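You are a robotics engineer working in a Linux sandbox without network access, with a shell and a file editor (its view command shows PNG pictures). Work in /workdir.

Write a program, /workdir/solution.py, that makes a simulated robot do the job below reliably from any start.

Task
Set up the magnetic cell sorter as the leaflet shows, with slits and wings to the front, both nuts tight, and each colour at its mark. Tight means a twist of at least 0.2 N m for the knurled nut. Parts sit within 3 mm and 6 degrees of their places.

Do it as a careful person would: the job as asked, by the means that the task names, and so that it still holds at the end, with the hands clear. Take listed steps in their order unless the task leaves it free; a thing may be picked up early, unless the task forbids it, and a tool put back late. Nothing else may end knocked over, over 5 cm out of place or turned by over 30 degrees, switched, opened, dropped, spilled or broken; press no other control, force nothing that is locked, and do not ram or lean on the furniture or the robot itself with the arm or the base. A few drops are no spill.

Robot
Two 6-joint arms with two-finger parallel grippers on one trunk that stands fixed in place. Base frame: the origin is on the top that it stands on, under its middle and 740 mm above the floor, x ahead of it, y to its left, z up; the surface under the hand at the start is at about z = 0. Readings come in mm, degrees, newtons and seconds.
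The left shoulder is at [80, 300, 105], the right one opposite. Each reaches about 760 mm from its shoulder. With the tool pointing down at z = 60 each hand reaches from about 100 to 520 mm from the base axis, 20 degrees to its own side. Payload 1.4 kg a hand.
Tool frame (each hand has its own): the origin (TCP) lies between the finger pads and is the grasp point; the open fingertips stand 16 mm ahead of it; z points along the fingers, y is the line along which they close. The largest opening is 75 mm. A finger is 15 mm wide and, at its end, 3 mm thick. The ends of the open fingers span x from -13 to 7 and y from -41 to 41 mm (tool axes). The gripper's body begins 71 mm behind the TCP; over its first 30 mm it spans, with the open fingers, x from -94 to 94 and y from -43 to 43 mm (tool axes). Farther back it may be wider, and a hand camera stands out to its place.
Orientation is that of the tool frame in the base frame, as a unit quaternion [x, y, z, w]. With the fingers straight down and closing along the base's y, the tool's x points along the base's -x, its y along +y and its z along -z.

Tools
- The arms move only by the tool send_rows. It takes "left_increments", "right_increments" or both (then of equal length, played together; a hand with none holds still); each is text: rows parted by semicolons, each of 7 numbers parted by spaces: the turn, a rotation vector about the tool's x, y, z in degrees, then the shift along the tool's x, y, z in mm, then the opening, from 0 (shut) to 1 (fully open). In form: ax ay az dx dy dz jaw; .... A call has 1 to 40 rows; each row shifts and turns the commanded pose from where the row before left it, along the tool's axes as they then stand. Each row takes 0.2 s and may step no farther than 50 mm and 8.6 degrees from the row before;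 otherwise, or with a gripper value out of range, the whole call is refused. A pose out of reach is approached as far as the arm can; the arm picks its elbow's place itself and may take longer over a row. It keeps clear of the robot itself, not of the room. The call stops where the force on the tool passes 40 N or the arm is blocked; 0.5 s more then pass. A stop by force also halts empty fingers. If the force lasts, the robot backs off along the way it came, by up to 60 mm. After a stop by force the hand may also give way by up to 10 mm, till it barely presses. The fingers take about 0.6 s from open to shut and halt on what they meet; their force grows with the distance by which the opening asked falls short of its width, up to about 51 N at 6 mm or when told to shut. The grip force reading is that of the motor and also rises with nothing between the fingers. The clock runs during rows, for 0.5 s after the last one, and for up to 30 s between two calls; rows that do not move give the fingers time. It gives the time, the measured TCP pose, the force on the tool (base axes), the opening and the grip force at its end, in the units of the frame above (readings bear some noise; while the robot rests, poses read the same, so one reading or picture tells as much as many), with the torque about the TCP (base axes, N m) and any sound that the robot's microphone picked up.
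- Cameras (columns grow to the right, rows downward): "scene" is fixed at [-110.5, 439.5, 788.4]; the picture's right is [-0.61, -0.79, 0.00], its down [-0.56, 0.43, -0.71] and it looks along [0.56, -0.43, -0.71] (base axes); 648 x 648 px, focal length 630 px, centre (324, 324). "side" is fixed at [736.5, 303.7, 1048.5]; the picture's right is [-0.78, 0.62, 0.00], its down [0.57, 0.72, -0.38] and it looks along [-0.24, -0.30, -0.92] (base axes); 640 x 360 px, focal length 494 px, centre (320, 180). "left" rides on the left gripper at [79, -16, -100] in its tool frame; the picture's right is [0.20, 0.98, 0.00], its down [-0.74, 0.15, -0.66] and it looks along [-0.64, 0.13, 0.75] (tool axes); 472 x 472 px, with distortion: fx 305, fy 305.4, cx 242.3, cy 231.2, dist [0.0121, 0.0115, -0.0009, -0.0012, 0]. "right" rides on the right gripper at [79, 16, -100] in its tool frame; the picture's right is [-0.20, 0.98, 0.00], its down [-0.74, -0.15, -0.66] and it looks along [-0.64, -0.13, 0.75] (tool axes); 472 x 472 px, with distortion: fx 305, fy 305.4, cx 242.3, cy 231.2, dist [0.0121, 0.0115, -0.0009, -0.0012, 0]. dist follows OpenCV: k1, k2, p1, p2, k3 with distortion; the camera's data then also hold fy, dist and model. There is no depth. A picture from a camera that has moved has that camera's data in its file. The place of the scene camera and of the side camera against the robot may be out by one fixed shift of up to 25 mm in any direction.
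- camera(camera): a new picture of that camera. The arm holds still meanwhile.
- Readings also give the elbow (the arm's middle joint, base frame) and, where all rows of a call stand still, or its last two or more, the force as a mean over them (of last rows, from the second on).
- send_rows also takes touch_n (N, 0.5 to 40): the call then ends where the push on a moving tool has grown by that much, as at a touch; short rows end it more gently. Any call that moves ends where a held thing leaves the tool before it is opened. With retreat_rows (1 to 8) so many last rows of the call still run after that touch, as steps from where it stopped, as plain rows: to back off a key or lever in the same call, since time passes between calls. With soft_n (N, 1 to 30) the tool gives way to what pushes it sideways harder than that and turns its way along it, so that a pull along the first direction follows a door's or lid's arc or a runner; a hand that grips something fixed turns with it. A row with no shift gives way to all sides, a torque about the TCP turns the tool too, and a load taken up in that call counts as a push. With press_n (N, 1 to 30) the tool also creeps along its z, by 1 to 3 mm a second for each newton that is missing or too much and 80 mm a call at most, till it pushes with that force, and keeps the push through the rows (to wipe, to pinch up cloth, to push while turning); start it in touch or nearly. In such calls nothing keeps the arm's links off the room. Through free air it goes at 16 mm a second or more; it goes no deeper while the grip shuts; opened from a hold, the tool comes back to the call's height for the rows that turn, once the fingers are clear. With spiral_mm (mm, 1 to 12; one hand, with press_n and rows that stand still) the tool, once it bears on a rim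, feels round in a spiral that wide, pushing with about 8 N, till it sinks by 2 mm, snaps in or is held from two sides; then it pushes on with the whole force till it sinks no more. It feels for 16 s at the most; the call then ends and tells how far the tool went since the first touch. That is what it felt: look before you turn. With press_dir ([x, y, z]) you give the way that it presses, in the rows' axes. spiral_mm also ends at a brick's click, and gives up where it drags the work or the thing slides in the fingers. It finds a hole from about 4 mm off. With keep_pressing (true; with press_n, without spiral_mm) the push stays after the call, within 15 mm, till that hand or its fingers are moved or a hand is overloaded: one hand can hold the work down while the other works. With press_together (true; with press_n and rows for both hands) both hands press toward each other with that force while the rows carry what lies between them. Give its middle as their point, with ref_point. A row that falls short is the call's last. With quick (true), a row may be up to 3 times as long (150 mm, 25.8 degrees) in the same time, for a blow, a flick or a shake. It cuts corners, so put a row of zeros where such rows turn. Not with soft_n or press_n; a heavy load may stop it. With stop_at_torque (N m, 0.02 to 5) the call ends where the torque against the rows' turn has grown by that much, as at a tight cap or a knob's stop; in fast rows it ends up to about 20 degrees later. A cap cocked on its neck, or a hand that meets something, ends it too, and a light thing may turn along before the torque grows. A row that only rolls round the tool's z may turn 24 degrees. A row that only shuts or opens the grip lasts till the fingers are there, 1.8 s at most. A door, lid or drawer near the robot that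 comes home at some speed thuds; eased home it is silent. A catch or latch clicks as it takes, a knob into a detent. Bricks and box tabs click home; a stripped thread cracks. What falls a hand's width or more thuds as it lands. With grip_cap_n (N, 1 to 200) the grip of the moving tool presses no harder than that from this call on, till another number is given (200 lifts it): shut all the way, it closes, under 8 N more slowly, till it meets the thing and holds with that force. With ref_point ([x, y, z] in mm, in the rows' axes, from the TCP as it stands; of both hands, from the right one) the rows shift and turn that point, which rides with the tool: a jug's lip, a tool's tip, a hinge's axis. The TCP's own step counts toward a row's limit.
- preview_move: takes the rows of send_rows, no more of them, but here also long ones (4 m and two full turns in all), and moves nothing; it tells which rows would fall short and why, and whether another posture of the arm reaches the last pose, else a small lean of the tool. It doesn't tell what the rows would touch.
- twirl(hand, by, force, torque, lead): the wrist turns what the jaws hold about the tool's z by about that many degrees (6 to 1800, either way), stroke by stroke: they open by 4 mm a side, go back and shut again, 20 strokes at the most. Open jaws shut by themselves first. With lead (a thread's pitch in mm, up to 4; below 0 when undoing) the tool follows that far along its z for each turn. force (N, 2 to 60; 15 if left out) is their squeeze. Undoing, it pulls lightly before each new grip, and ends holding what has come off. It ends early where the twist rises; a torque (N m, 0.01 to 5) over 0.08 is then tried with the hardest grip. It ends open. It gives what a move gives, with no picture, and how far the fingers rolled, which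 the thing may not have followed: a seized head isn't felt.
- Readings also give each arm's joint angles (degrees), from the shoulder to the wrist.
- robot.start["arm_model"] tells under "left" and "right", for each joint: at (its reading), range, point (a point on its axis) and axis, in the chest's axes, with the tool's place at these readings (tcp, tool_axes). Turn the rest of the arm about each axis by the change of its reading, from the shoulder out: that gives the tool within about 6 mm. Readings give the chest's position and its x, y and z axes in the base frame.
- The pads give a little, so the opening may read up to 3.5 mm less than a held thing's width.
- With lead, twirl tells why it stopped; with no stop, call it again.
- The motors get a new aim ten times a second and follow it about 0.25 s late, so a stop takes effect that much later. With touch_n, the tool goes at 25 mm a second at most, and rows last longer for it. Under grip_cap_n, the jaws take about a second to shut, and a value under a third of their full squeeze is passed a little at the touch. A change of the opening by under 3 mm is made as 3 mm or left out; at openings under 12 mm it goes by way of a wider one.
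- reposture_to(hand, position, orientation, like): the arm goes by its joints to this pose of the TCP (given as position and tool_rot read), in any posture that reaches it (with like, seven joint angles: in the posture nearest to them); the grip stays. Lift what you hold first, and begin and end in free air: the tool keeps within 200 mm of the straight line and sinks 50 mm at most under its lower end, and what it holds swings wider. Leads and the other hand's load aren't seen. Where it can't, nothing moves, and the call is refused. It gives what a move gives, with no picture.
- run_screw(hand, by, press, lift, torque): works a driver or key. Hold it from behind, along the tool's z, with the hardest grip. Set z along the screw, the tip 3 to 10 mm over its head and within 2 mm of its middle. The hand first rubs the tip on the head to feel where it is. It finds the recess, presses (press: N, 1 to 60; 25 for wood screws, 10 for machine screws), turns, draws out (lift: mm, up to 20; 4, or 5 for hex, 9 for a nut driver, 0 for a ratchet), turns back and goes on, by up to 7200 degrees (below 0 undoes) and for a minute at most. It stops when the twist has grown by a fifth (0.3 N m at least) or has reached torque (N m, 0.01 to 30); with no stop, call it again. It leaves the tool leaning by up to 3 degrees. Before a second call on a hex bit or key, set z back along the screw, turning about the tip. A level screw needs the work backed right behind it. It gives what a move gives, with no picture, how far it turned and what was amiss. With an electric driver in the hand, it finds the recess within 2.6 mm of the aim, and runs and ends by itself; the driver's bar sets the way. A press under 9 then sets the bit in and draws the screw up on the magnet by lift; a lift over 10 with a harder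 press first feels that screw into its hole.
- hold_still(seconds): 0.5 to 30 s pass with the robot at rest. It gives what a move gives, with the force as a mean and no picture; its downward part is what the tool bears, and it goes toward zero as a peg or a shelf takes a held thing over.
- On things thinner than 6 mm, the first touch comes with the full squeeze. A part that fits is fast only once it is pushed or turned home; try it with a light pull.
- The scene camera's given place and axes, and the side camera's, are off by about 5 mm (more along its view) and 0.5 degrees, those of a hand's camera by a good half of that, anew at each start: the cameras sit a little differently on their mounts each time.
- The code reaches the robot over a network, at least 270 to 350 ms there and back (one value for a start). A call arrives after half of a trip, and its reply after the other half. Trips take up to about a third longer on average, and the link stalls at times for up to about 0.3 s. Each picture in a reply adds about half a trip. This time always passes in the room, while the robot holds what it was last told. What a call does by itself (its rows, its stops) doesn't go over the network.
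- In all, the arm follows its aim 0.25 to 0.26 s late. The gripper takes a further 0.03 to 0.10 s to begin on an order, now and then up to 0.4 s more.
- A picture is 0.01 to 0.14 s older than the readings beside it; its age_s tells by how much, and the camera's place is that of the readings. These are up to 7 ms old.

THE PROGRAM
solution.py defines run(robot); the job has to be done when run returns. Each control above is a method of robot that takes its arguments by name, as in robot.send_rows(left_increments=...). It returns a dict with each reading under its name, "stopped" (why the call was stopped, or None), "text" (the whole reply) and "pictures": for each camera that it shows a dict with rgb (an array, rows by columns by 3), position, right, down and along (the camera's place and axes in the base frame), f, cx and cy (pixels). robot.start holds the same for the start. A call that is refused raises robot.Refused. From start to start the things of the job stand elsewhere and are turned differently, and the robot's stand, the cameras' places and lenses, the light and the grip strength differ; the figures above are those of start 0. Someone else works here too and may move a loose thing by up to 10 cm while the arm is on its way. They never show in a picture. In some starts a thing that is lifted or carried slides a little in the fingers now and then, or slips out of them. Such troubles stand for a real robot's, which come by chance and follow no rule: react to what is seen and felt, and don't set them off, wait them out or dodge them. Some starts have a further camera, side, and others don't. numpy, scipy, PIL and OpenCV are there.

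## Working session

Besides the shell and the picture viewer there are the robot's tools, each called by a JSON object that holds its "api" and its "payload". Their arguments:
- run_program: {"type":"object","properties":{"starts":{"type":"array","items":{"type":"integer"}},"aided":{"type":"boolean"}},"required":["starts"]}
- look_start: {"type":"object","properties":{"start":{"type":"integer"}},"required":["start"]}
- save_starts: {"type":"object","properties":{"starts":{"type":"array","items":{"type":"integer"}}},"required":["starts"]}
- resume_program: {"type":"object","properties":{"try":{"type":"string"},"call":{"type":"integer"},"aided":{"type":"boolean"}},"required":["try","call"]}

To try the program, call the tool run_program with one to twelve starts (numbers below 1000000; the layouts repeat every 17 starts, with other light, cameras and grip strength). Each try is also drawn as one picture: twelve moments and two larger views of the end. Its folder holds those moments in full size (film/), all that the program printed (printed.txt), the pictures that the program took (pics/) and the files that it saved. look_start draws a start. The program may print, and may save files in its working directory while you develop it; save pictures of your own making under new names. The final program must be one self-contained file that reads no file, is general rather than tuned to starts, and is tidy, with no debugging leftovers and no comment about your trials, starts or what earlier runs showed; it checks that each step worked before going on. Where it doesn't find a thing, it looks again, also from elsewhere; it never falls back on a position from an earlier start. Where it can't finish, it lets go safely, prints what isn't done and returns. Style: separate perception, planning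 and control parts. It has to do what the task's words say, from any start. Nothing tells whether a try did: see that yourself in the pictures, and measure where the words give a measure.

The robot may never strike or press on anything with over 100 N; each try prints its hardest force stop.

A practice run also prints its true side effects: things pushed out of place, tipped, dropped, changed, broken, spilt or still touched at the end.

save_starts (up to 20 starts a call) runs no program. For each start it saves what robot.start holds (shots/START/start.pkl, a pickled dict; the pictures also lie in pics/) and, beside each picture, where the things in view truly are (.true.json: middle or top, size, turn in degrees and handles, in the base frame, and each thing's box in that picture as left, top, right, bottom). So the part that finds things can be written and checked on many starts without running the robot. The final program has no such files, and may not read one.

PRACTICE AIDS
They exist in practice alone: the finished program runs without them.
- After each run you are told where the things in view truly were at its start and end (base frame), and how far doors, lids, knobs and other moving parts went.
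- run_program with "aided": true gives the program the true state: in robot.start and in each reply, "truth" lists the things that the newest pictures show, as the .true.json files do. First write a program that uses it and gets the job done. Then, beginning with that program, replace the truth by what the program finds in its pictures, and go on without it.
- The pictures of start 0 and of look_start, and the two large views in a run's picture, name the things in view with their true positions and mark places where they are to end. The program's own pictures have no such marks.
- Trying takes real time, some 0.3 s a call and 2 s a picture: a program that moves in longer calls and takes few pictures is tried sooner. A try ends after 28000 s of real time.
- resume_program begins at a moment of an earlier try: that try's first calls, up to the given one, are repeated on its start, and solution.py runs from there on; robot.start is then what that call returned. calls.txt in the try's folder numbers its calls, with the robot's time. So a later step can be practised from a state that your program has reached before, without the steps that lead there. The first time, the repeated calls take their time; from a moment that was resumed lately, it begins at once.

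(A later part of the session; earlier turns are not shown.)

```bash
cd /workdir; ls src dev; wc -l src/*.py solution.py
```

```text
dev:
build.sh
cache
cache.py
cal1.py
cal2.py
cal_common.py
col.py
common.py
devlib.py
dims.py
dry.py
dryall.sh
e1.py
e2.py
e3.py
e4.py
e5.py
err1.py
err2.py
errdata.pkl
fing.py
fitkin.py
fr1.py
kit.py
kp.py
layouts.py
m1.py
m2.py
mont.py
off.py
overlay.py
plan.py
prior.py
rp.py
sub.py
sv.py
t1.py
t2.py
t_kin.py
tri.py
x1.py
x10.py
x2.py
x3.py
x4.py
x5.py
x6.py
x7.py
x8.py
x9.py
zoom.py

src:
a_kin.py
b_shape.py
c_parts.py
d_picture.py
e_world.py
f_find.py
g_room.py
h_grips.py
i_rake.py
j_stand.py
k_vantage.py
m_drive.py
n_move.py
o_handle.py
p_job.py
   219 src/a_kin.py
   161 src/b_shape.py
   164 src/c_parts.py
   114 src/d_picture.py
   523 src/e_world.py
   391 src/f_find.py
   178 src/g_room.py
   247 src/h_grips.py
   117 src/i_rake.py
   276 src/j_stand.py
    62 src/k_vantage.py
   163 src/m_drive.py
   179 src/n_move.py
   287 src/o_handle.py
   278 src/p_job.py
  3453 solution.py
  6812 total
```

```bash
cd /workdir; cat src/g_room.py
```

```text
# ------------------------------------------------------- planning: free room

@lru_cache(maxsize=None)
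def hand_points(hand, width):
    """Points on the fingers, the rail and the camera's cube (tool frame), each with a radius that fills the gaps."""
    solids, fingers, rail = gripper_shape(width).solids, Shape(), Shape()
    for k in (0, 2):
        fingers.hull(solids[k][0])
    for k in (1, 3, 4):
        rail.hull(solids[k][0])
    side = 1.0 if hand == "right" else -1.0
    axes = unit([(-0.2 * side, 0.98, 0), (-0.74, -0.15 * side, -0.66), (-0.64, -0.13 * side, 0.75)])
    cube = np.mgrid[-1:2, -1:2, -1:2].reshape(3, -1).T @ (11.5 * axes) + (86, 17.5 * side, -108)
    rod = np.linspace((-10, 2 * side, -133), (76, 16 * side, -110), 7)[:, None] + [(0, -6, 5), (0, 6, 5)]
    fine, coarse = fingers.skin(7.0), np.vstack([rail.skin(14.0), cube, rod.reshape(-1, 3)])
    return np.vstack([fine, coarse]), np.repeat([0.0, 5.0], [len(fine), len(coarse)])


class Room:
    """A map of how high things stand on the table, which tells how near a posture of an arm comes to them."""

    CELL, CORNER, CELLS = 2.0, np.array([-200.0, -800.0]), (620, 720)
    LEVELS = np.array([2.0, 4.0, 8.0, 14.0, 22.0, 34.0, 46.0, 58.0, 70.0])
    FAR, APART = 22.0, np.repeat([6.0, 20.0], [2, 20])

    def __init__(self, world, without=(), reserved=()):
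        self.world = world
        self.height = np.full(self.CELLS, -100.0, np.float32)
        standing = [(t.shape, t.pose()) for t in world.known() if t not in without and not t.held]
        for shape, T in [(trunk_shape(), np.eye(4)), *standing, *reserved]:
            self.paint(shape, T)
        self.fence = ConvexHull(world.ground[:, :2]).equations
        maps, grown = [self.height], 0.0
        for level in self.LEVELS:
            n = int(round((level - grown) / self.CELL))
            y, x = np.ogrid[-n:n + 1, -n:n + 1]
            maps.append(cv2.dilate(maps[-1], (x * x + y * y <= n * n + 0.6 * n).astype(np.uint8)))
            grown = level
        self.maps = np.stack(maps, -1)

    def cell(self, P):
        at = ((P[..., :2] - self.CORNER) / self.CELL + 0.5).astype(int)
        return at[..., 0].clip(0, self.CELLS[0] - 1), at[..., 1].clip(0, self.CELLS[1] - 1)

    def paint(self, shape, T):
        for corners, planes in shape.solids:
            P, normals = apply(T, corners), planes[:, :3] @ T[:3, :3].T
            (i0, j0), (i1, j1) = self.cell(P.min(0)), self.cell(P.max(0))
            xy = np.stack(np.mgrid[i0:i1 + 1, j0:j1 + 1], -1) * self.CELL + self.CORNER
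            rest = 0.5 - (xy @ normals[:, :2].T + planes[:, 3] - normals @ T[:3, 3])
            up = normals[:, 2] >= 0
            z = rest / np.where(up, normals[:, 2] + 1e-6, normals[:, 2] - 1e-6)
            top, bottom = z[..., up].min(-1), np.where(up, P[:, 2].min(), z).max(-1)
            part = self.height[i0:i1 + 1, j0:j1 + 1]
            np.maximum(part, np.where(top >= bottom, top, -100.0), out=part)

    def gaps(self, P, radii=0.0, levels=slice(0, 7)):
        """The least gap between each list of spheres and the things."""
        above = P[..., 2:] - self.maps[self.cell(P)][..., levels]
        return (np.minimum(above, np.append(0.0, self.LEVELS)[levels]).max(-1) - radii).min(-1)

    def lets_pass(self, shape, track):
        """Whether a shape that slides along a track comes no nearer to the things than it starts, or than 4 mm."""
        gaps = self.gaps(carry(track, shape.skin(10.0) * (1, 1, 0)))
        return bool((gaps >= min(gaps[0], 4.0)).all())

    def clearance(self, hand, q, width, cargo=None, floor=0.0, alone=False):
        """The least gap, FAR at most, between the arm in each posture and anything else.

        `cargo` are points of a held thing in the tool frame; `floor` is added to gaps to the bare table;
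        with `alone` the other arm is taken to make way.
        """
        arm, other = self.world.arms[hand], self.world.arms[other_than(hand)]
        radii = arm.kin.RADII
        balls, T = arm.kin.spheres(q)
        balls, (points, girth) = apply(arm.foot, balls), hand_points(hand, int(width))
        if cargo is not None:
            points, girth = np.vstack([points, cargo]), np.append(girth, np.full(len(cargo), 2.0))
        points = carry(arm.foot @ T, points)
        limb = balls[..., arm.kin.LIMB, :]
        gap = np.minimum(self.gaps(points, girth), self.gaps(limb, radii[arm.kin.LIMB], slice(5, None)))
        gap = np.minimum(gap, np.minimum(points[..., 2].min(-1) + floor, (limb[..., 2] - radii[arm.kin.LIMB]).min(-1)))
        beyond = (balls[..., :2] @ self.fence[:, :2].T + self.fence[:, 2]).max(-1) + radii
        gap = np.minimum(gap, self.FAR - beyond.max(-1))
        theirs = apply(other.foot, other.kin.spheres(other.true_joints())[0])[:2 if alone else None]
        wide = (radii + self.APART)[:len(theirs)]
        gap = np.minimum(gap, self.between(balls, radii, theirs, wide))
        own, front = balls[..., arm.kin.STATIC, :], arm.kin.WRIST_ON
        gap = np.minimum(gap, self.between(balls[..., front, :], radii[front], own, radii[arm.kin.STATIC]))
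        if cargo is not None:
            some = points[..., -len(cargo)::len(cargo) // 25 + 1, :]
            gap = np.minimum(gap, self.between(some, np.zeros(1), theirs, wide))
            gap = np.minimum(gap, self.between(some, np.zeros(1), own, radii[arm.kin.STATIC]))
        return np.minimum(gap, self.FAR)

    @staticmethod
    def between(A, a, B, b):
        apart = np.linalg.norm(A[..., :, None, :] - B[..., None, :, :], axis=-1)
        return (apart - a[:, None] - b).min((-1, -2))


class Router:
    """Finds a way for an arm through free room, as corners of a path in joint angles."""

    LEVER = np.array([7.0, 7.0, 6.0, 4.0, 3.5, 2.5])
    BACKWARD = np.array([(0, -8, 0, 0, 0, 0), (0, -16, 4, 0, 0, 0), (0, -16, 22, 0, 0, 0), (0, -30, 25, 0, 0, 0),
                         (0, -10, 10, -15, 0, 0), (0, -28, 0, 0, 0, 0), (0, -50, 50, 10, 0, 0), (0, 5, -25, 10, 0, 0),
                         (0, 0, -15, 0, 0, 0)], float)
    UPWARD = np.array([(0, 30), (0, 70), (0, 120), (-15, 70), (-20, 140), (-35, 190)], float)

    def __init__(self, room, hand, width, cargo=None):
        self.room, self.hand, self.width, self.cargo = room, hand, width, cargo
        self.arm, self.rng = room.world.arms[hand], np.random.default_rng(0)

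    def gap(self, q):
        return self.room.clearance(self.hand, q, self.width, self.cargo)

    @classmethod
    def length(cls, a, b):
        return np.linalg.norm((np.asarray(b) - a) * cls.LEVER, axis=-1)

    def free(self, a, b):
        """Whether a straight piece keeps the wanted gap, less near the two ends of the whole way."""
        for step in (45.0, 9.0):
            q = np.linspace(a, b, int(self.length(a, b) / step) + 2)
            least = np.min([gap - 3.0 + 0.12 * self.length(end, q) for end, gap in self.ends], 0)
            if (self.gap(q) < np.minimum(least, self.wanted)).any():
                return False
        return True

    def raised(self, q):
        """Postures with the hand higher or drawn back from where it is at q."""
        T = self.arm.kin.forward(q)
        up = pose(T[:3, :3] @ axis_rot(1, self.UPWARD[:, 0]), T[:3, 3] + self.UPWARD[:, 1:] * UP)
        return [*(q + self.BACKWARD), *self.arm.kin.inverse(up)[0]]

    def find(self, start, goal):
        """The corners after the start, or None."""
        self.ends = [(q, self.gap(q)) for q in (start, goal)]
        for self.wanted in (18.0, 11.0, 5.0):
            way = self.search(start, goal)
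            if way is not None:
                return way
        return None

    def search(self, start, goal):
        if self.free(start, goal):
            return [goal]
        nodes = [start, goal] + self.raised(start) + self.raised(goal) + self.raised((start + goal) / 2)
        blocked = {(0, 1)}
        for _ in range(3):
            nodes = np.array(nodes)
            usable = (self.arm.kin.room(nodes) > 3) & (self.gap(nodes) > 3)
            cost = self.length(nodes[:, None], nodes[None]) + 60.0
            cost[2:][~usable[2:]] = cost[:, 2:][:, ~usable[2:]] = np.inf
            checked = set()
            for _ in range(150):
                for i, j in blocked:
                    cost[i, j] = cost[j, i] = np.inf
                before = dijkstra(np.where(np.isfinite(cost), cost, 0), indices=1, return_predecessors=True)[1]
                if before[0] < 0:
                    break
                way = [0]
                while way[-1] != 1:
                    way.append(before[way[-1]])
                for edge in zip(way, way[1:]):
                    if edge not in checked and not self.free(*nodes[list(edge)]):
                        blocked.add(edge)
                        break
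                    checked.add(edge)
                else:
                    return list(nodes[way[1:]])
            share = self.rng.uniform(-0.1, 1.1, (25, 1))
            more = start + share * (goal - start) + self.rng.normal((0, -15, 0, 0, 0, 0), (18, 18, 22, 22, 20, 30), (25, 6))
            nodes = list(nodes) + list(more)
        return None
```

```bash
cd /workdir; cat src/p_job.py src/o_handle.py
```

```text
# ------------------------------------------------------------------ the job

SUPPORTS = {"tube": "rack", "column": "bar", "strainer": "column"}


class Job:
    """Takes the leaflet's steps in their order; each action is chosen afresh from what is known of the table."""

    MOST_STEPS, MOST_TROUBLES, MOST_ASIDES = 160, 8, 4

    def __init__(self, robot):
        self.world = World(robot.start)
        self.drive = Driver(robot, self.world)
        self.mover = Mover(self.drive)
        self.scout = Scout(self.mover)
        self.handler = Handler(self.scout)
        self.tightener = Tightener(self.handler)
        self.filled, self.tight, self.refused, self.asides = {}, set(), set(), Counter()
        self.fitness, self.arranged_for, self.checked = None, None, False

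    # -- what is done, and what is next

    def open_slots(self):
        """The (kind, index) of the seats that are not done; of one kind, those farthest from the arms come first."""
        def distance(slot):
            place = planar(apply(self.world.stand.pose(), seat_on_stand(*slot)[:3, 3]))
            return min(abs(place - arm.root()) for arm in self.world.arms.values())

        slots = [(kind, i) for kind in ORDER for i in range(SEATS[kind])]
        slots = [s for s in slots if not self.occupant(s) or (s[0] == "nut" and self.occupant(s) not in self.tight)]
        return sorted(slots, key=lambda s: (ORDER.index(s[0]), -distance(s) if self.world.stand.known else 0))

    def occupant(self, slot):
        thing = self.filled.get(slot)
        return thing if thing is not None and thing.seated else None

    def seat(self, slot):
        """The support of a slot, and the seat's pose on it."""
        kind, index = slot
        if kind not in SUPPORTS:
            return self.world.stand, seat_on_stand(*slot)
        below = SUPPORTS[kind], index if kind == "strainer" else 0
        return self.filled[below], inv(seat_on_stand(*below)) @ seat_on_stand(*slot)

    def suits(self, thing, slot):
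        return thing.kind == slot[0] and not thing.seated and thing.colour in (None, self.world.stand.shape.order[slot[1]])

    def loose(self):
        return [t for t in self.world.known() if t.kind in ORDER and t.parent is None]

    def note_seated(self, thing, slot):
        self.filled = {s: t for s, t in self.filled.items() if t is not thing}
        self.filled[slot], thing.seated, thing.misses = thing, True, 0
        self.tight.discard(thing)

    # -- making room

    def rake(self, thing):
        pull = Raker(self.world, thing).best()
        if pull:
            print(f"Drawing the {thing.name} nearer.")
            self.handler.rake(thing, pull)
            self.find(thing)
        return pull is not None

    def set_aside(self, part, reserved, stand_at):
        """Move a loose part out of the reserved places, to where it can be taken when its turn comes."""
        world = self.world
        self.asides[part] += 1
        if self.asides[part] > self.MOST_ASIDES:
            return False
        gone = [t for t in self.loose() if ORDER.index(t.kind) < ORDER.index(part.kind)]
        later = Room(world, [part, world.stand, *gone], built(world, stand_at, part.kind))
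        index = world.stand.shape.order.index(part.colour) if part.colour else 0
        planner = Planner(world, part, reserved=reserved, later=later)
        move = planner.first_takes and planner.detour(stand_at @ seat_on_stand(part.kind, index))
        if not move:
            return not planner.first_takes and self.rake(part)
        print(f"Setting the {part.name} aside.")
        self.handler.pick(move.hand, part, move.grip)
        self.handler.lay(move.hand, part, move.goal)
        return True

    def arrange(self):
        """One action toward having all parts within reach and the stand where all its seats are; False if none is needed."""
        world = self.world
        for part in self.loose():
            if not Planner(world, part, [world.stand, *self.loose()]).first_takes and self.rake(part):
                return True
        self.fitness = self.fitness or Fitness(world)
        shift = StandPlanner(world, self.fitness).best()
        reserved = [(world.stand.shape, T) for tow in shift.tows for T in tow.track]
        if any(self.set_aside(part, reserved, shift.goal) for part in shift.in_the_way):
            return True
        if not shift.tows or not Room(world, [world.stand]).lets_pass(world.stand.shape, shift.tows[0].track):
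            return False
        print("Moving the stand.")
        self.handler.tow(shift.tows[0])
        self.find(world.stand)
        return True

    def unblock(self, thing, goal):
        """Move what keeps a part from being taken to its seat, or draw the part nearer."""
        world = self.world
        if thing.parent is None and not Planner(world, thing).first_takes and self.rake(thing):
            return True
        ends = np.array([thing.middle(), goal[:3, 3]])
        near = sorted((t for t in self.loose() if t is not thing), key=lambda t: t.shape.distance(apply(inv(t.pose()), ends)).min())
        for count in range(1, min(len(near), 4) + 1):
            planner = Planner(world, thing, near[:count])
            if planner.best(goal) or (thing.parent is None and not planner.first_takes and Raker(world, thing, planner.now).best()):
                zone = Shape()
                zone.drum(0, 0, 0, 1.0, 110.0)
                reserved = [(zone, pose(p=point * (1, 1, 0))) for point in (*ends, near[count - 1].middle())]
                return any(self.set_aside(part, reserved, world.stand.pose()) for part in near[count - 1::-1])
        return False

    # -- fitting parts

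    def fetch(self, slot):
        """Take a part for a slot; where one grip does not do, lay it down to be taken again."""
        support, seat = self.seat(slot)
        goal, parts = support.pose() @ seat, [t for t in self.world.known() if self.suits(t, slot)]
        moves = [(Planner(self.world, part).best(goal), part) for part in parts]
        move, part = min(((m, p) for m, p in moves if m), key=lambda r: r[0].cost, default=(None, None))
        if move is None:
            if not any(self.unblock(part, goal) for part in parts):
                raise Trouble(f"no {slot[0]} can be brought to its seat")
            return
        print(f"Taking the {part.name}." if move.final else f"Laying the {part.name} down for another grip.")
        self.handler.pick(move.hand, part, move.grip)
        if not move.final:
            self.handler.put_down(move.hand, part, move.support, move.goal)

    def deliver(self, hand, thing, slot):
        """Put the held part into its seat or, where that cannot be done from this grip, back."""
        support, seat = self.seat(slot)
        cost, turn = rate(self.world.arms[hand], thing.kind, support.pose() @ seat, Grips(inv(thing.local)[None], np.zeros(1)),
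                          rise_for(thing.kind), Room(self.world), grace=3.0)
        if not self.suits(thing, slot) or not np.isfinite(cost[0]) or thing in self.refused:
            self.refused.discard(thing)
            print(f"Putting the {thing.name} back.")
            return self.stow(hand)
        if thing.kind == "nut":
            view = self.tightener.start(hand, thing, seat)
        else:
            view = self.handler.insert(hand, thing, support, seat, symmetries(thing.kind)[turn[0]], HANDLING[thing.kind].depth)
        if view is None:
            self.refused.add(thing)
            raise Trouble(f"the {thing.name} does not go into its seat")
        self.note_seated(thing, slot)
        if not self.scout.confirm(thing, view):
            raise Missed(thing)

    def check(self):
        """Look the sorter over from several sides; what does not show in its seat is marked to be looked for."""
        views = list(self.scout.round_about(apply(self.world.stand.pose(), (0.0, 0.0, 110.0)), 240.0, 3, 100.0))
        for thing in self.filled.values():
            verdicts = [view.verdict.get(thing) for view in views]
            thing.misses = 3 if verdicts.count(False) > verdicts.count(True) else 0
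        self.checked = True

    # -- when things go wrong

    def find(self, thing, near=None, guesses=()):
        if not self.scout.locate(thing, near, guesses):
            thing.misses = -3
            print(f"The {thing.name} does not show.")

    def let_go_of(self, hand, thing):
        """A part has slipped out: it may have fallen back to where it came from, or into its seat."""
        near, slots = thing.middle() * (1, 1, 0) + 15.0 * UP, [s for s in self.open_slots()[:1] if self.suits(thing, s)]
        seats = [self.seat(slot) for slot in slots]
        thing.parent = thing.local = None
        self.handler.unload(hand)
        self.free(hand)
        self.find(thing, near, [thing.origin, *seats])
        if seats and thing.parent is seats[0][0]:
            self.note_seated(thing, slots[0])

    def free(self, hand):
        """Take a hand back into free air, with its fingers open unless they hold a part."""
        arm = self.world.arms[hand]
        if self.world.held_by(hand):
            up = [T for T in (shifted(arm.pose(), z * UP) for z in (50.0, 25.0)) if arm.kin.room(self.drive.joints(hand, T)) > 1.0]
            self.drive.line(hand, up[:1] or [arm.pose()])
            return
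        self.handler.unload(hand)
        if self.drive.opening[hand] == 0.0:
            self.drive.jaws(hand, arm.width + 14.0)
        self.mover.withdraw(hand)

    def recover(self, trouble):
        print(f"Trouble: {trouble}.")
        for hand in HANDS:
            if self.mover.emptied(hand):
                self.let_go_of(hand, self.world.held_by(hand))
                return
        hand = self.mover.busy
        if hand:
            self.mover.wait(other_than(hand), self.world.arms[hand].true_joints()[None])
            self.free(hand)
        suspect = trouble.thing if isinstance(trouble, Missed) else self.handler.touched
        if suspect is not None and not suspect.held:
            self.find(suspect)

    # -- the whole

    def step(self):
        """Do the next thing that the job needs; False when nothing is left."""
        world = self.world
        for thing in world.things:
            if (thing.misses >= 2 + thing.seated and not thing.held) or (not thing.known and thing.misses >= 0):
                self.find(thing)
        slots = self.open_slots()
        if not slots:
            done = self.checked
            if not done:
                self.check()
            return not done
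        if not world.stand.known:
            raise Trouble("the stand does not show")
        self.checked, slot = False, slots[0]
        holding = [hand for hand in HANDS if world.held_by(hand)]
        if holding:
            self.deliver(holding[0], world.held_by(holding[0]), slot)
        elif self.occupant(slot):
            print("Tightening the nut.")
            self.tightener.tighten(self.occupant(slot), seat_on_stand(*slot))
            self.tight.add(self.occupant(slot))
        elif not any(t.seated for t in world.things) and not self.is_arranged():
            self.arranged_for = None if self.arrange() else world.stand.pose()
        else:
            self.fetch(slot)
        return True

    def is_arranged(self):
        return self.arranged_for is not None and np.abs(untwist(inv(self.arranged_for) @ self.world.stand.pose())).max() < 8.0

    def work(self):
        troubles, trouble, left = 0, None, None
        for _ in range(self.MOST_STEPS):
            try:
                if trouble is not None:
                    self.recover(trouble)
                trouble = None
                if not self.step():
                    return
            except (Trouble, self.drive.robot.Refused) as error:
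                trouble, count = error, len(self.open_slots())
                troubles, left = troubles + 1 if count == left else 1, count
                if troubles > self.MOST_TROUBLES:
                    print(f"Giving up: {error}.")
                    return

    def stow(self, hand):
        thing = self.world.held_by(hand)
        if thing is not None:
            self.handler.put_down(hand, thing, *thing.origin)

    def finish(self):
        """Put down what is held, take both hands clear, and tell what is not done."""
        for hand, action in product(HANDS, (self.stow, self.mover.rest)):
            try:
                action(hand)
            except (Trouble, self.drive.robot.Refused) as error:
                print(f"Trouble: {error}.")
        left = [f"{kind} {index + 1}" for kind, index in self.open_slots()]
        print("Not done: " + ", ".join(left) + "." if left else "The sorter is set up.")


def run(robot):
    job = Job(robot)
    job.scout.survey()
    job.work()
    job.finish()


# ------------------------------------------------------- control: handling parts

class Handler:
    """Picks parts up, lays them down, lowers them into their seats, and slides things along the table."""

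    IN_HAND, SLID = (0.9, 0.3, 0.9, 0.4, 1.5, 0.4), (3.0, 0.2, 3.0, 0.3, 5.0, 0.3)
    OFFSETS = (0.0, 0.0, 1.5, -1.5, 1.3j, -1.3j, 3.0, -3.0)
    NO_FORCE = (np.zeros(3), np.zeros(3))

    def __init__(self, scout):
        self.scout, self.mover, self.drive, self.world = scout, scout.mover, scout.drive, scout.world
        self.touched = None

    def expect(self, hand, thing):
        """Look at a thing that the hand is about to touch."""
        self.touched = thing
        thing.loosen(SEATED if thing.parent else resting(0.5, 0.3))
        witness = thing.lineage()[0] if thing.kind == "column" else thing
        if self.scout.look(hand).verdict.get(witness) is False:
            raise Missed(witness)

    def shut(self, hand, width, force):
        """Shut the fingers on something of this width."""
        for _ in range(3):
            found = self.drive.jaws(hand, 0.0, force)
            if found < width + 1.0:
                break
        if not -4.5 < found - width < 3.0:
            raise Trouble(f"the fingers met {found:.0f} mm in place of {width:.0f} mm")

    def grasp(self, hand, thing, grip, width, force, then=(), start=backed, spare=SPARE):
        """Look at a thing from close by, and grip it; `then` are the tool poses that will follow."""
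        self.drive.opening[hand] = width + spare
        tool = thing.pose() @ grip
        self.mover.approach(hand, [start(tool, Planner.HOVER), tool, *then])
        self.expect(hand, thing)
        tool = thing.pose() @ grip
        self.mover.line(hand, [start(tool, 15.0), tool])
        self.drive.settle(hand, tool, tries=3)
        if np.linalg.norm(self.drive.miss(hand, tool)[:3]) > 5.0:
            raise Trouble("the hand has met something on its way to the grip")
        self.shut(hand, width, force)

    def pick(self, hand, thing, grip):
        """Grip a part and lift it free; the fingers have set it straight between them."""
        arm, handling, lift = self.world.arms[hand], HANDLING[thing.kind], lift_for(thing)
        self.grasp(hand, thing, grip, handling.width, handling.force, [shifted(thing.pose() @ grip, lift * UP)])
        thing.origin = thing.parent, thing.local
        thing.hand_to(arm)
        L, point = thing.local, apply(inv(thing.local), (0.0, 0.0, 5.0))
        point *= (0, 0, 1) if thing.small else (1, 0, 1)
        axis = L[:3, 2] if thing.small else L[:3, 1]
        R = from_rotvec(np.degrees(np.cross(axis, unit(axis * ((1, 0, 1) if thing.small else (0, 1, 0)))))) @ L[:3, :3]
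        thing.put(arm, pose(R, apply(L, point) * (1, 0, 1) - R @ point), self.IN_HAND)
        thing.seated, arm.load = False, handling.mass
        self.drive.force[hand] = 9.81 * handling.mass * UP, apply(thing.local, thing.shape.ball()[0])
        self.drive.relax(hand)
        self.mover.line(hand, [shifted(arm.pose(), lift * UP)])

    def inspect(self, hand, thing, support=None):
        """Measure how a part lies in the fingers, where it may have slid, and where its support is."""
        view = self.scout.look(hand)
        if not view.verdict.get(thing):
            thing.loosen(self.SLID)
            self.world.observe(view, [thing])
        for link in support.lineage()[:1] if support else ():
            if view.verdict.get(link) is False:
                raise Missed(link)
        return view

    def second_opinion(self, hand, thing, view):
        """Have the other hand's camera look from the side at the held part and what lies under it."""
        thing.loosen(self.SLID)
        self.world.observe(view, [thing])
        foot = thing.pose()[:3, 3]
        for _ in self.scout.round_about(foot, 200.0, 1, thing.shape.ball()[1], [unit(foot - view.T[:3, 3])]):
            self.mover.rest(other_than(hand))

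    def unload(self, hand):
        self.drive.force[hand], self.world.arms[hand].load = self.NO_FORCE, 0.0
        self.drive.relax(hand)

    def release(self, hand, thing, support, local, sigma):
        """Let go of a part that rests at a pose on a support, back off and look at it."""
        self.unload(hand)
        thing.put(support, local, sigma)
        self.drive.jaws(hand, HANDLING[thing.kind].width + 10.0)
        self.mover.check(hand, self.mover.withdraw(hand, [thing]))
        return self.scout.look(hand)

    def lay(self, hand, thing, place):
        """Set the held part down on the table."""
        def tool(z):
            return shifted(place, z * UP) @ inv(thing.local)

        self.mover.approach(hand, [tool(Planner.LIFT), tool(0.0)])
        self.inspect(hand, thing)
        self.mover.line(hand, [tool(5.0)])
        self.drive.settle(hand, tool(5.0), thing.local[:3, 3], across=3.0, tries=3)
        self.mover.line(hand, [tool(-2.0)], Driver.CREEP)
        rest = shifted(place, (thing.pose() - place)[:3, 3] * (1, 1, 0))
        view = self.release(hand, thing, None, rest, resting(2.5, 2.0) if place[2, 2] > 0.7 else (3, 3, 0.5, 2, 2, 5))
        if not self.scout.confirm(thing, view):
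            raise Missed(thing)

    def lower(self, hand, thing, place, depth):
        """Aim the held part just over the mouth of its place and lower it; False where it bears on something."""
        handling, above = HANDLING[thing.kind], depth + 3.5
        tools = {z: shifted(place, z * UP) @ inv(thing.local) for z in (above, *np.arange(above - 9.0, 2.0, -10.0), -1.0)}
        for z, tool in tools.items():
            self.mover.line(hand, [tool], Driver.SLOW if z == above else 3.0 if z > above - 12.0 else 6.0)
            if z == above:
                self.drive.settle(hand, tool, thing.local[:3, 3], handling.across, 1.2, handling.turn, 8)
                continue
            corners = thing.shape.corners
            if (apply(thing.pose(), corners) - apply(tool @ thing.local, corners))[:, 2].max() > (3.5 if z > 0 else 4.8):
                return False
        return True

    def aims(self, hand, thing, support, seat, rise):
        """Poses at which to try the held part, each after a fresh look from above the seat."""
        arm = self.world.arms[hand]
        for attempt, offset in enumerate(self.OFFSETS):
            hover = shifted(support.pose() @ seat, rise * UP) @ inv(thing.local)
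            if attempt == 0:
                self.mover.approach(hand, [hover, shifted(hover, -rise * UP)])
            else:
                self.mover.line(hand, [shifted(arm.pose(), (hover - arm.pose())[2, 3] * UP), hover])
                thing.loosen(0.5 * np.array(self.IN_HAND))
            self.drive.settle(hand, hover, across=3.0, height=3.0, tries=2)
            view = self.inspect(hand, thing, support)
            if attempt == 1:
                self.second_opinion(hand, thing, view)
            ahead = planar(np.cross(UP, hover[:3, 1]))
            yield shifted(support.pose() @ seat, spatial(offset * ahead))

    def insert(self, hand, thing, support, seat, turn, depth):
        """Put the held part, turned by one of its symmetries, into a seat; gives a view of it there, or None."""
        for place in self.aims(hand, thing, support, seat @ turn, depth + 12.0):
            if self.lower(hand, thing, place, depth):
                return self.release(hand, thing, support, seat, SEATED)
        self.mover.line(hand, [shifted(self.world.arms[hand].pose(), (depth + 12.0) * UP)])
        return None

    def put_down(self, hand, thing, support, local):
        """Put the held part on the table or into a holder."""
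        if support is None:
            return self.lay(hand, thing, local)
        depth = apply(inv(local), support.shape.corners)[:, 2].max()
        if self.insert(hand, thing, support, local, np.eye(4), depth) is None:
            raise Trouble(f"the {thing.name} does not go into its holder")

    def drag(self, hand, tools):
        """Take the hand, and what it has hold of, along the table, making up for how far it trails."""
        self.mover.line(hand, tools[1:], 10.0)
        for _ in range(3):
            rest = self.drive.miss(hand, tools[-1])[:3] * (1, 1, 0)
            if np.linalg.norm(rest) > 6.0:
                aim = self.drive.aim[hand]
                self.mover.check(hand, self.drive.send(hand, [shifted(aim, s * rest) for s in (0.25, 0.5, 0.75, 1.0)]))

    def tow(self, tow):
        """Pull the stand along by a post."""
        hand, stand, arm = tow.hand, self.world.stand, self.world.arms[tow.hand]
        grips = inv(tow.track[0]) @ tow.tools
        self.grasp(hand, stand, grips[0], 14.0, 200.0, tow.tools, lambda T, distance: T @ pose(p=(0, 0, -distance)), 26.0)
        track = stand.pose() @ inv(tow.track[0]) @ tow.track
        try:
            self.drag(hand, stand.pose() @ grips)
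        finally:
            self.unload(hand)
            posts = carry(track, spatial(np.array([tow.post])))[:, 0]
            k = np.linalg.norm((posts - arm.pose()[:3, 3])[:, :2], axis=1).argmin()
            stand.put(None, shifted(track[k], (arm.pose()[:3, 3] - posts[k]) * (1, 1, 0)), resting(12.0, 7.0))
        self.drive.jaws(hand, 45.0)
        self.mover.line(hand, [arm.pose() @ pose(p=(0, 0, -Planner.HOVER))])

    def rake(self, thing, pull):
        """Draw a far part nearer along the table."""
        hand, arm = pull.hand, self.world.arms[pull.hand]
        if pull.gripped:
            grips, handling = inv(pull.track[0]) @ pull.tools, HANDLING[thing.kind]
            self.grasp(hand, thing, grips[0], handling.width, handling.force, pull.tools)
            self.drag(hand, thing.pose() @ grips)
            self.unload(hand)
            self.drive.jaws(hand, handling.width + 14.0)
        else:
            self.drive.opening[hand] = 0.0
            self.mover.approach(hand, [shifted(pull.tools[0], Raker.HOVER * UP), *pull.tools])
            self.expect(hand, thing)
            self.mover.line(hand, [shifted(pull.tools[0], 4.0 * UP)])
            self.drive.settle(hand, shifted(pull.tools[0], 4.0 * UP), across=2.0, height=2.5, turn=3.0, tries=3)
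            self.drive.force[hand] = -(2.0 + 7.0 * HANDLING[thing.kind].mass) * UP, np.array([0.0, 0.0, 15.0])
            self.mover.line(hand, pull.tools[:1], Driver.CREEP)
            self.mover.line(hand, pull.tools[1:], 10.0)
            self.unload(hand)
        thing.put(None, pull.track[-1], resting(12.0, 7.0))
        self.mover.line(hand, [shifted(arm.pose(), 45.0 * UP)])


class Tightener:
    """Starts the nuts on their posts, runs them down stroke by stroke and tightens them."""

    PITCH, HOME, TORQUE, LEAST_TORQUE = 1.25, POST_SHOULDER + BAR_TOP, 0.55, 0.36

    def __init__(self, handler):
        self.handler, self.scout, self.mover = handler, handler.scout, handler.mover
        self.drive, self.world = handler.drive, handler.world

    def swing(self, hand, place, grip, first, last, pace=Driver.FAST):
        headings = np.linspace(first, last, 2 + int(abs(last - first) / 11.0))[1:]
        self.mover.line(hand, turned_about(place, grip, headings), pace)

    def start(self, hand, nut, seat):
        """Set the held nut on its post and turn it, under a light push, till it has sunk onto the thread.

        Gives a view of it there, or None.
        """
        world, drive, arm = self.world, self.drive, self.world.arms[hand]
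        top = apply(world.stand.pose(), seat[:3, 3])
        first, last = longest_stroke(arm, top, inv(nut.local), Room(world, [world.bar]))
        if first - last < 15.0:
            return None
        turned = inv(world.stand.pose()) @ turned_about(top, inv(nut.local), first) @ nut.local
        for place in self.handler.aims(hand, nut, world.stand, turned, rise_for("nut")):
            grip, point, top = inv(nut.local), nut.local[:3, 3], place[:3, 3]
            over = turned_about(top + (POST_TOP + 3.0 - NUT_START) * UP, grip, first)
            self.mover.line(hand, [over])
            drive.settle(hand, over, point, 0.5, 1.2, 1.0, 8)
            self.mover.line(hand, [turned_about(top - UP, grip, first)], 3.0)
            carrying, drive.force[hand] = drive.force[hand], (-2.0 * UP, point)
            for ends in ((first, last), (last, first), (first, last)):
                self.swing(hand, top - UP, grip, *ends, 30.0)
                if ends[1] == last and nut.pose()[2, 3] < top[2] + 2.1:
                    return self.handler.release(hand, nut, world.stand, seat, (0.2, 0.2, 1.0, 0.5, 0.5, 0.1))
            drive.force[hand] = carrying
        self.mover.line(hand, [shifted(arm.pose(), rise_for("nut") * UP)])
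        return None

    def torque(self, hand):
        return self.drive.reply[hand + "_torque"][2]

    def wrench(self, hand, place, grip, first, last):
        """Turn in small steps till the twist is high enough; gives whether it has become so."""
        torques, heading = [0.0], first
        while heading > last + 3.0:
            heading = max(heading - (7.0 if torques[-1] > 0.18 else 16.0), last)
            self.mover.line(hand, [turned_about(place, grip, heading)], 20.0)
            torques.append(self.torque(hand))
            if np.mean(torques[-2:]) > self.TORQUE or (len(torques) > 6 and min(torques[-6:]) > self.LEAST_TORQUE):
                return True
        return False

    def tighten(self, nut, seat):
        """Run a started nut down and tighten it."""
        world, drive, width = self.world, self.drive, HANDLING["nut"].width
        hand, grip, first, last = best_stroke(world, nut)
        point, heights, tight = inv(grip)[:3, 3], [], False
        per_turn = int(np.ceil(360.0 / max(first - last, 10.0)))
        drive.opening[hand] = width + 12.0
        stroke = turned_about(nut.pose()[:3, 3], grip, np.linspace(first, last, 5))
        self.mover.approach(hand, [shifted(stroke[0], 25.0 * UP), *stroke])
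        self.handler.expect(hand, nut)
        while not tight and len(heights) < 10 * per_turn:
            place = apply(world.stand.pose(), (*seat[:2, 3], max(nut.local[2, 3], self.HOME)))
            if heights:
                self.swing(hand, place, grip, last, first)
            else:
                self.mover.line(hand, [turned_about(place, grip, first)])
            drive.settle(hand, turned_about(place, grip, first), point, 1.0, 1.2, 2.0, 4)
            heights.append(nut.local[2, 3])
            snug = heights[-1] < self.HOME + 0.5 or (len(heights) > per_turn and heights[-1 - per_turn] - heights[-1] < 0.35)
            self.handler.shut(hand, width, 200.0 if snug else 20.0)
            drive.force[hand] = -(1.5 if heights[-1] > NUT_START - 1.5 else 0.0) * UP, point
            if snug:
                tight = self.wrench(hand, place, grip, first, last)
            else:
                self.swing(hand, place - 0.4 * UP, grip, first, last)
            self.handler.unload(hand)
            drive.jaws(hand, width + 12.0)
            nut.loosen((0, 0, 0.6, 0, 0, 0))
            self.scout.look(hand)
        self.mover.check(hand, self.mover.withdraw(hand, [nut]))
        if not tight or nut.local[2, 3] > self.HOME + 2.5:
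            raise Trouble("the nut does not run down")
```

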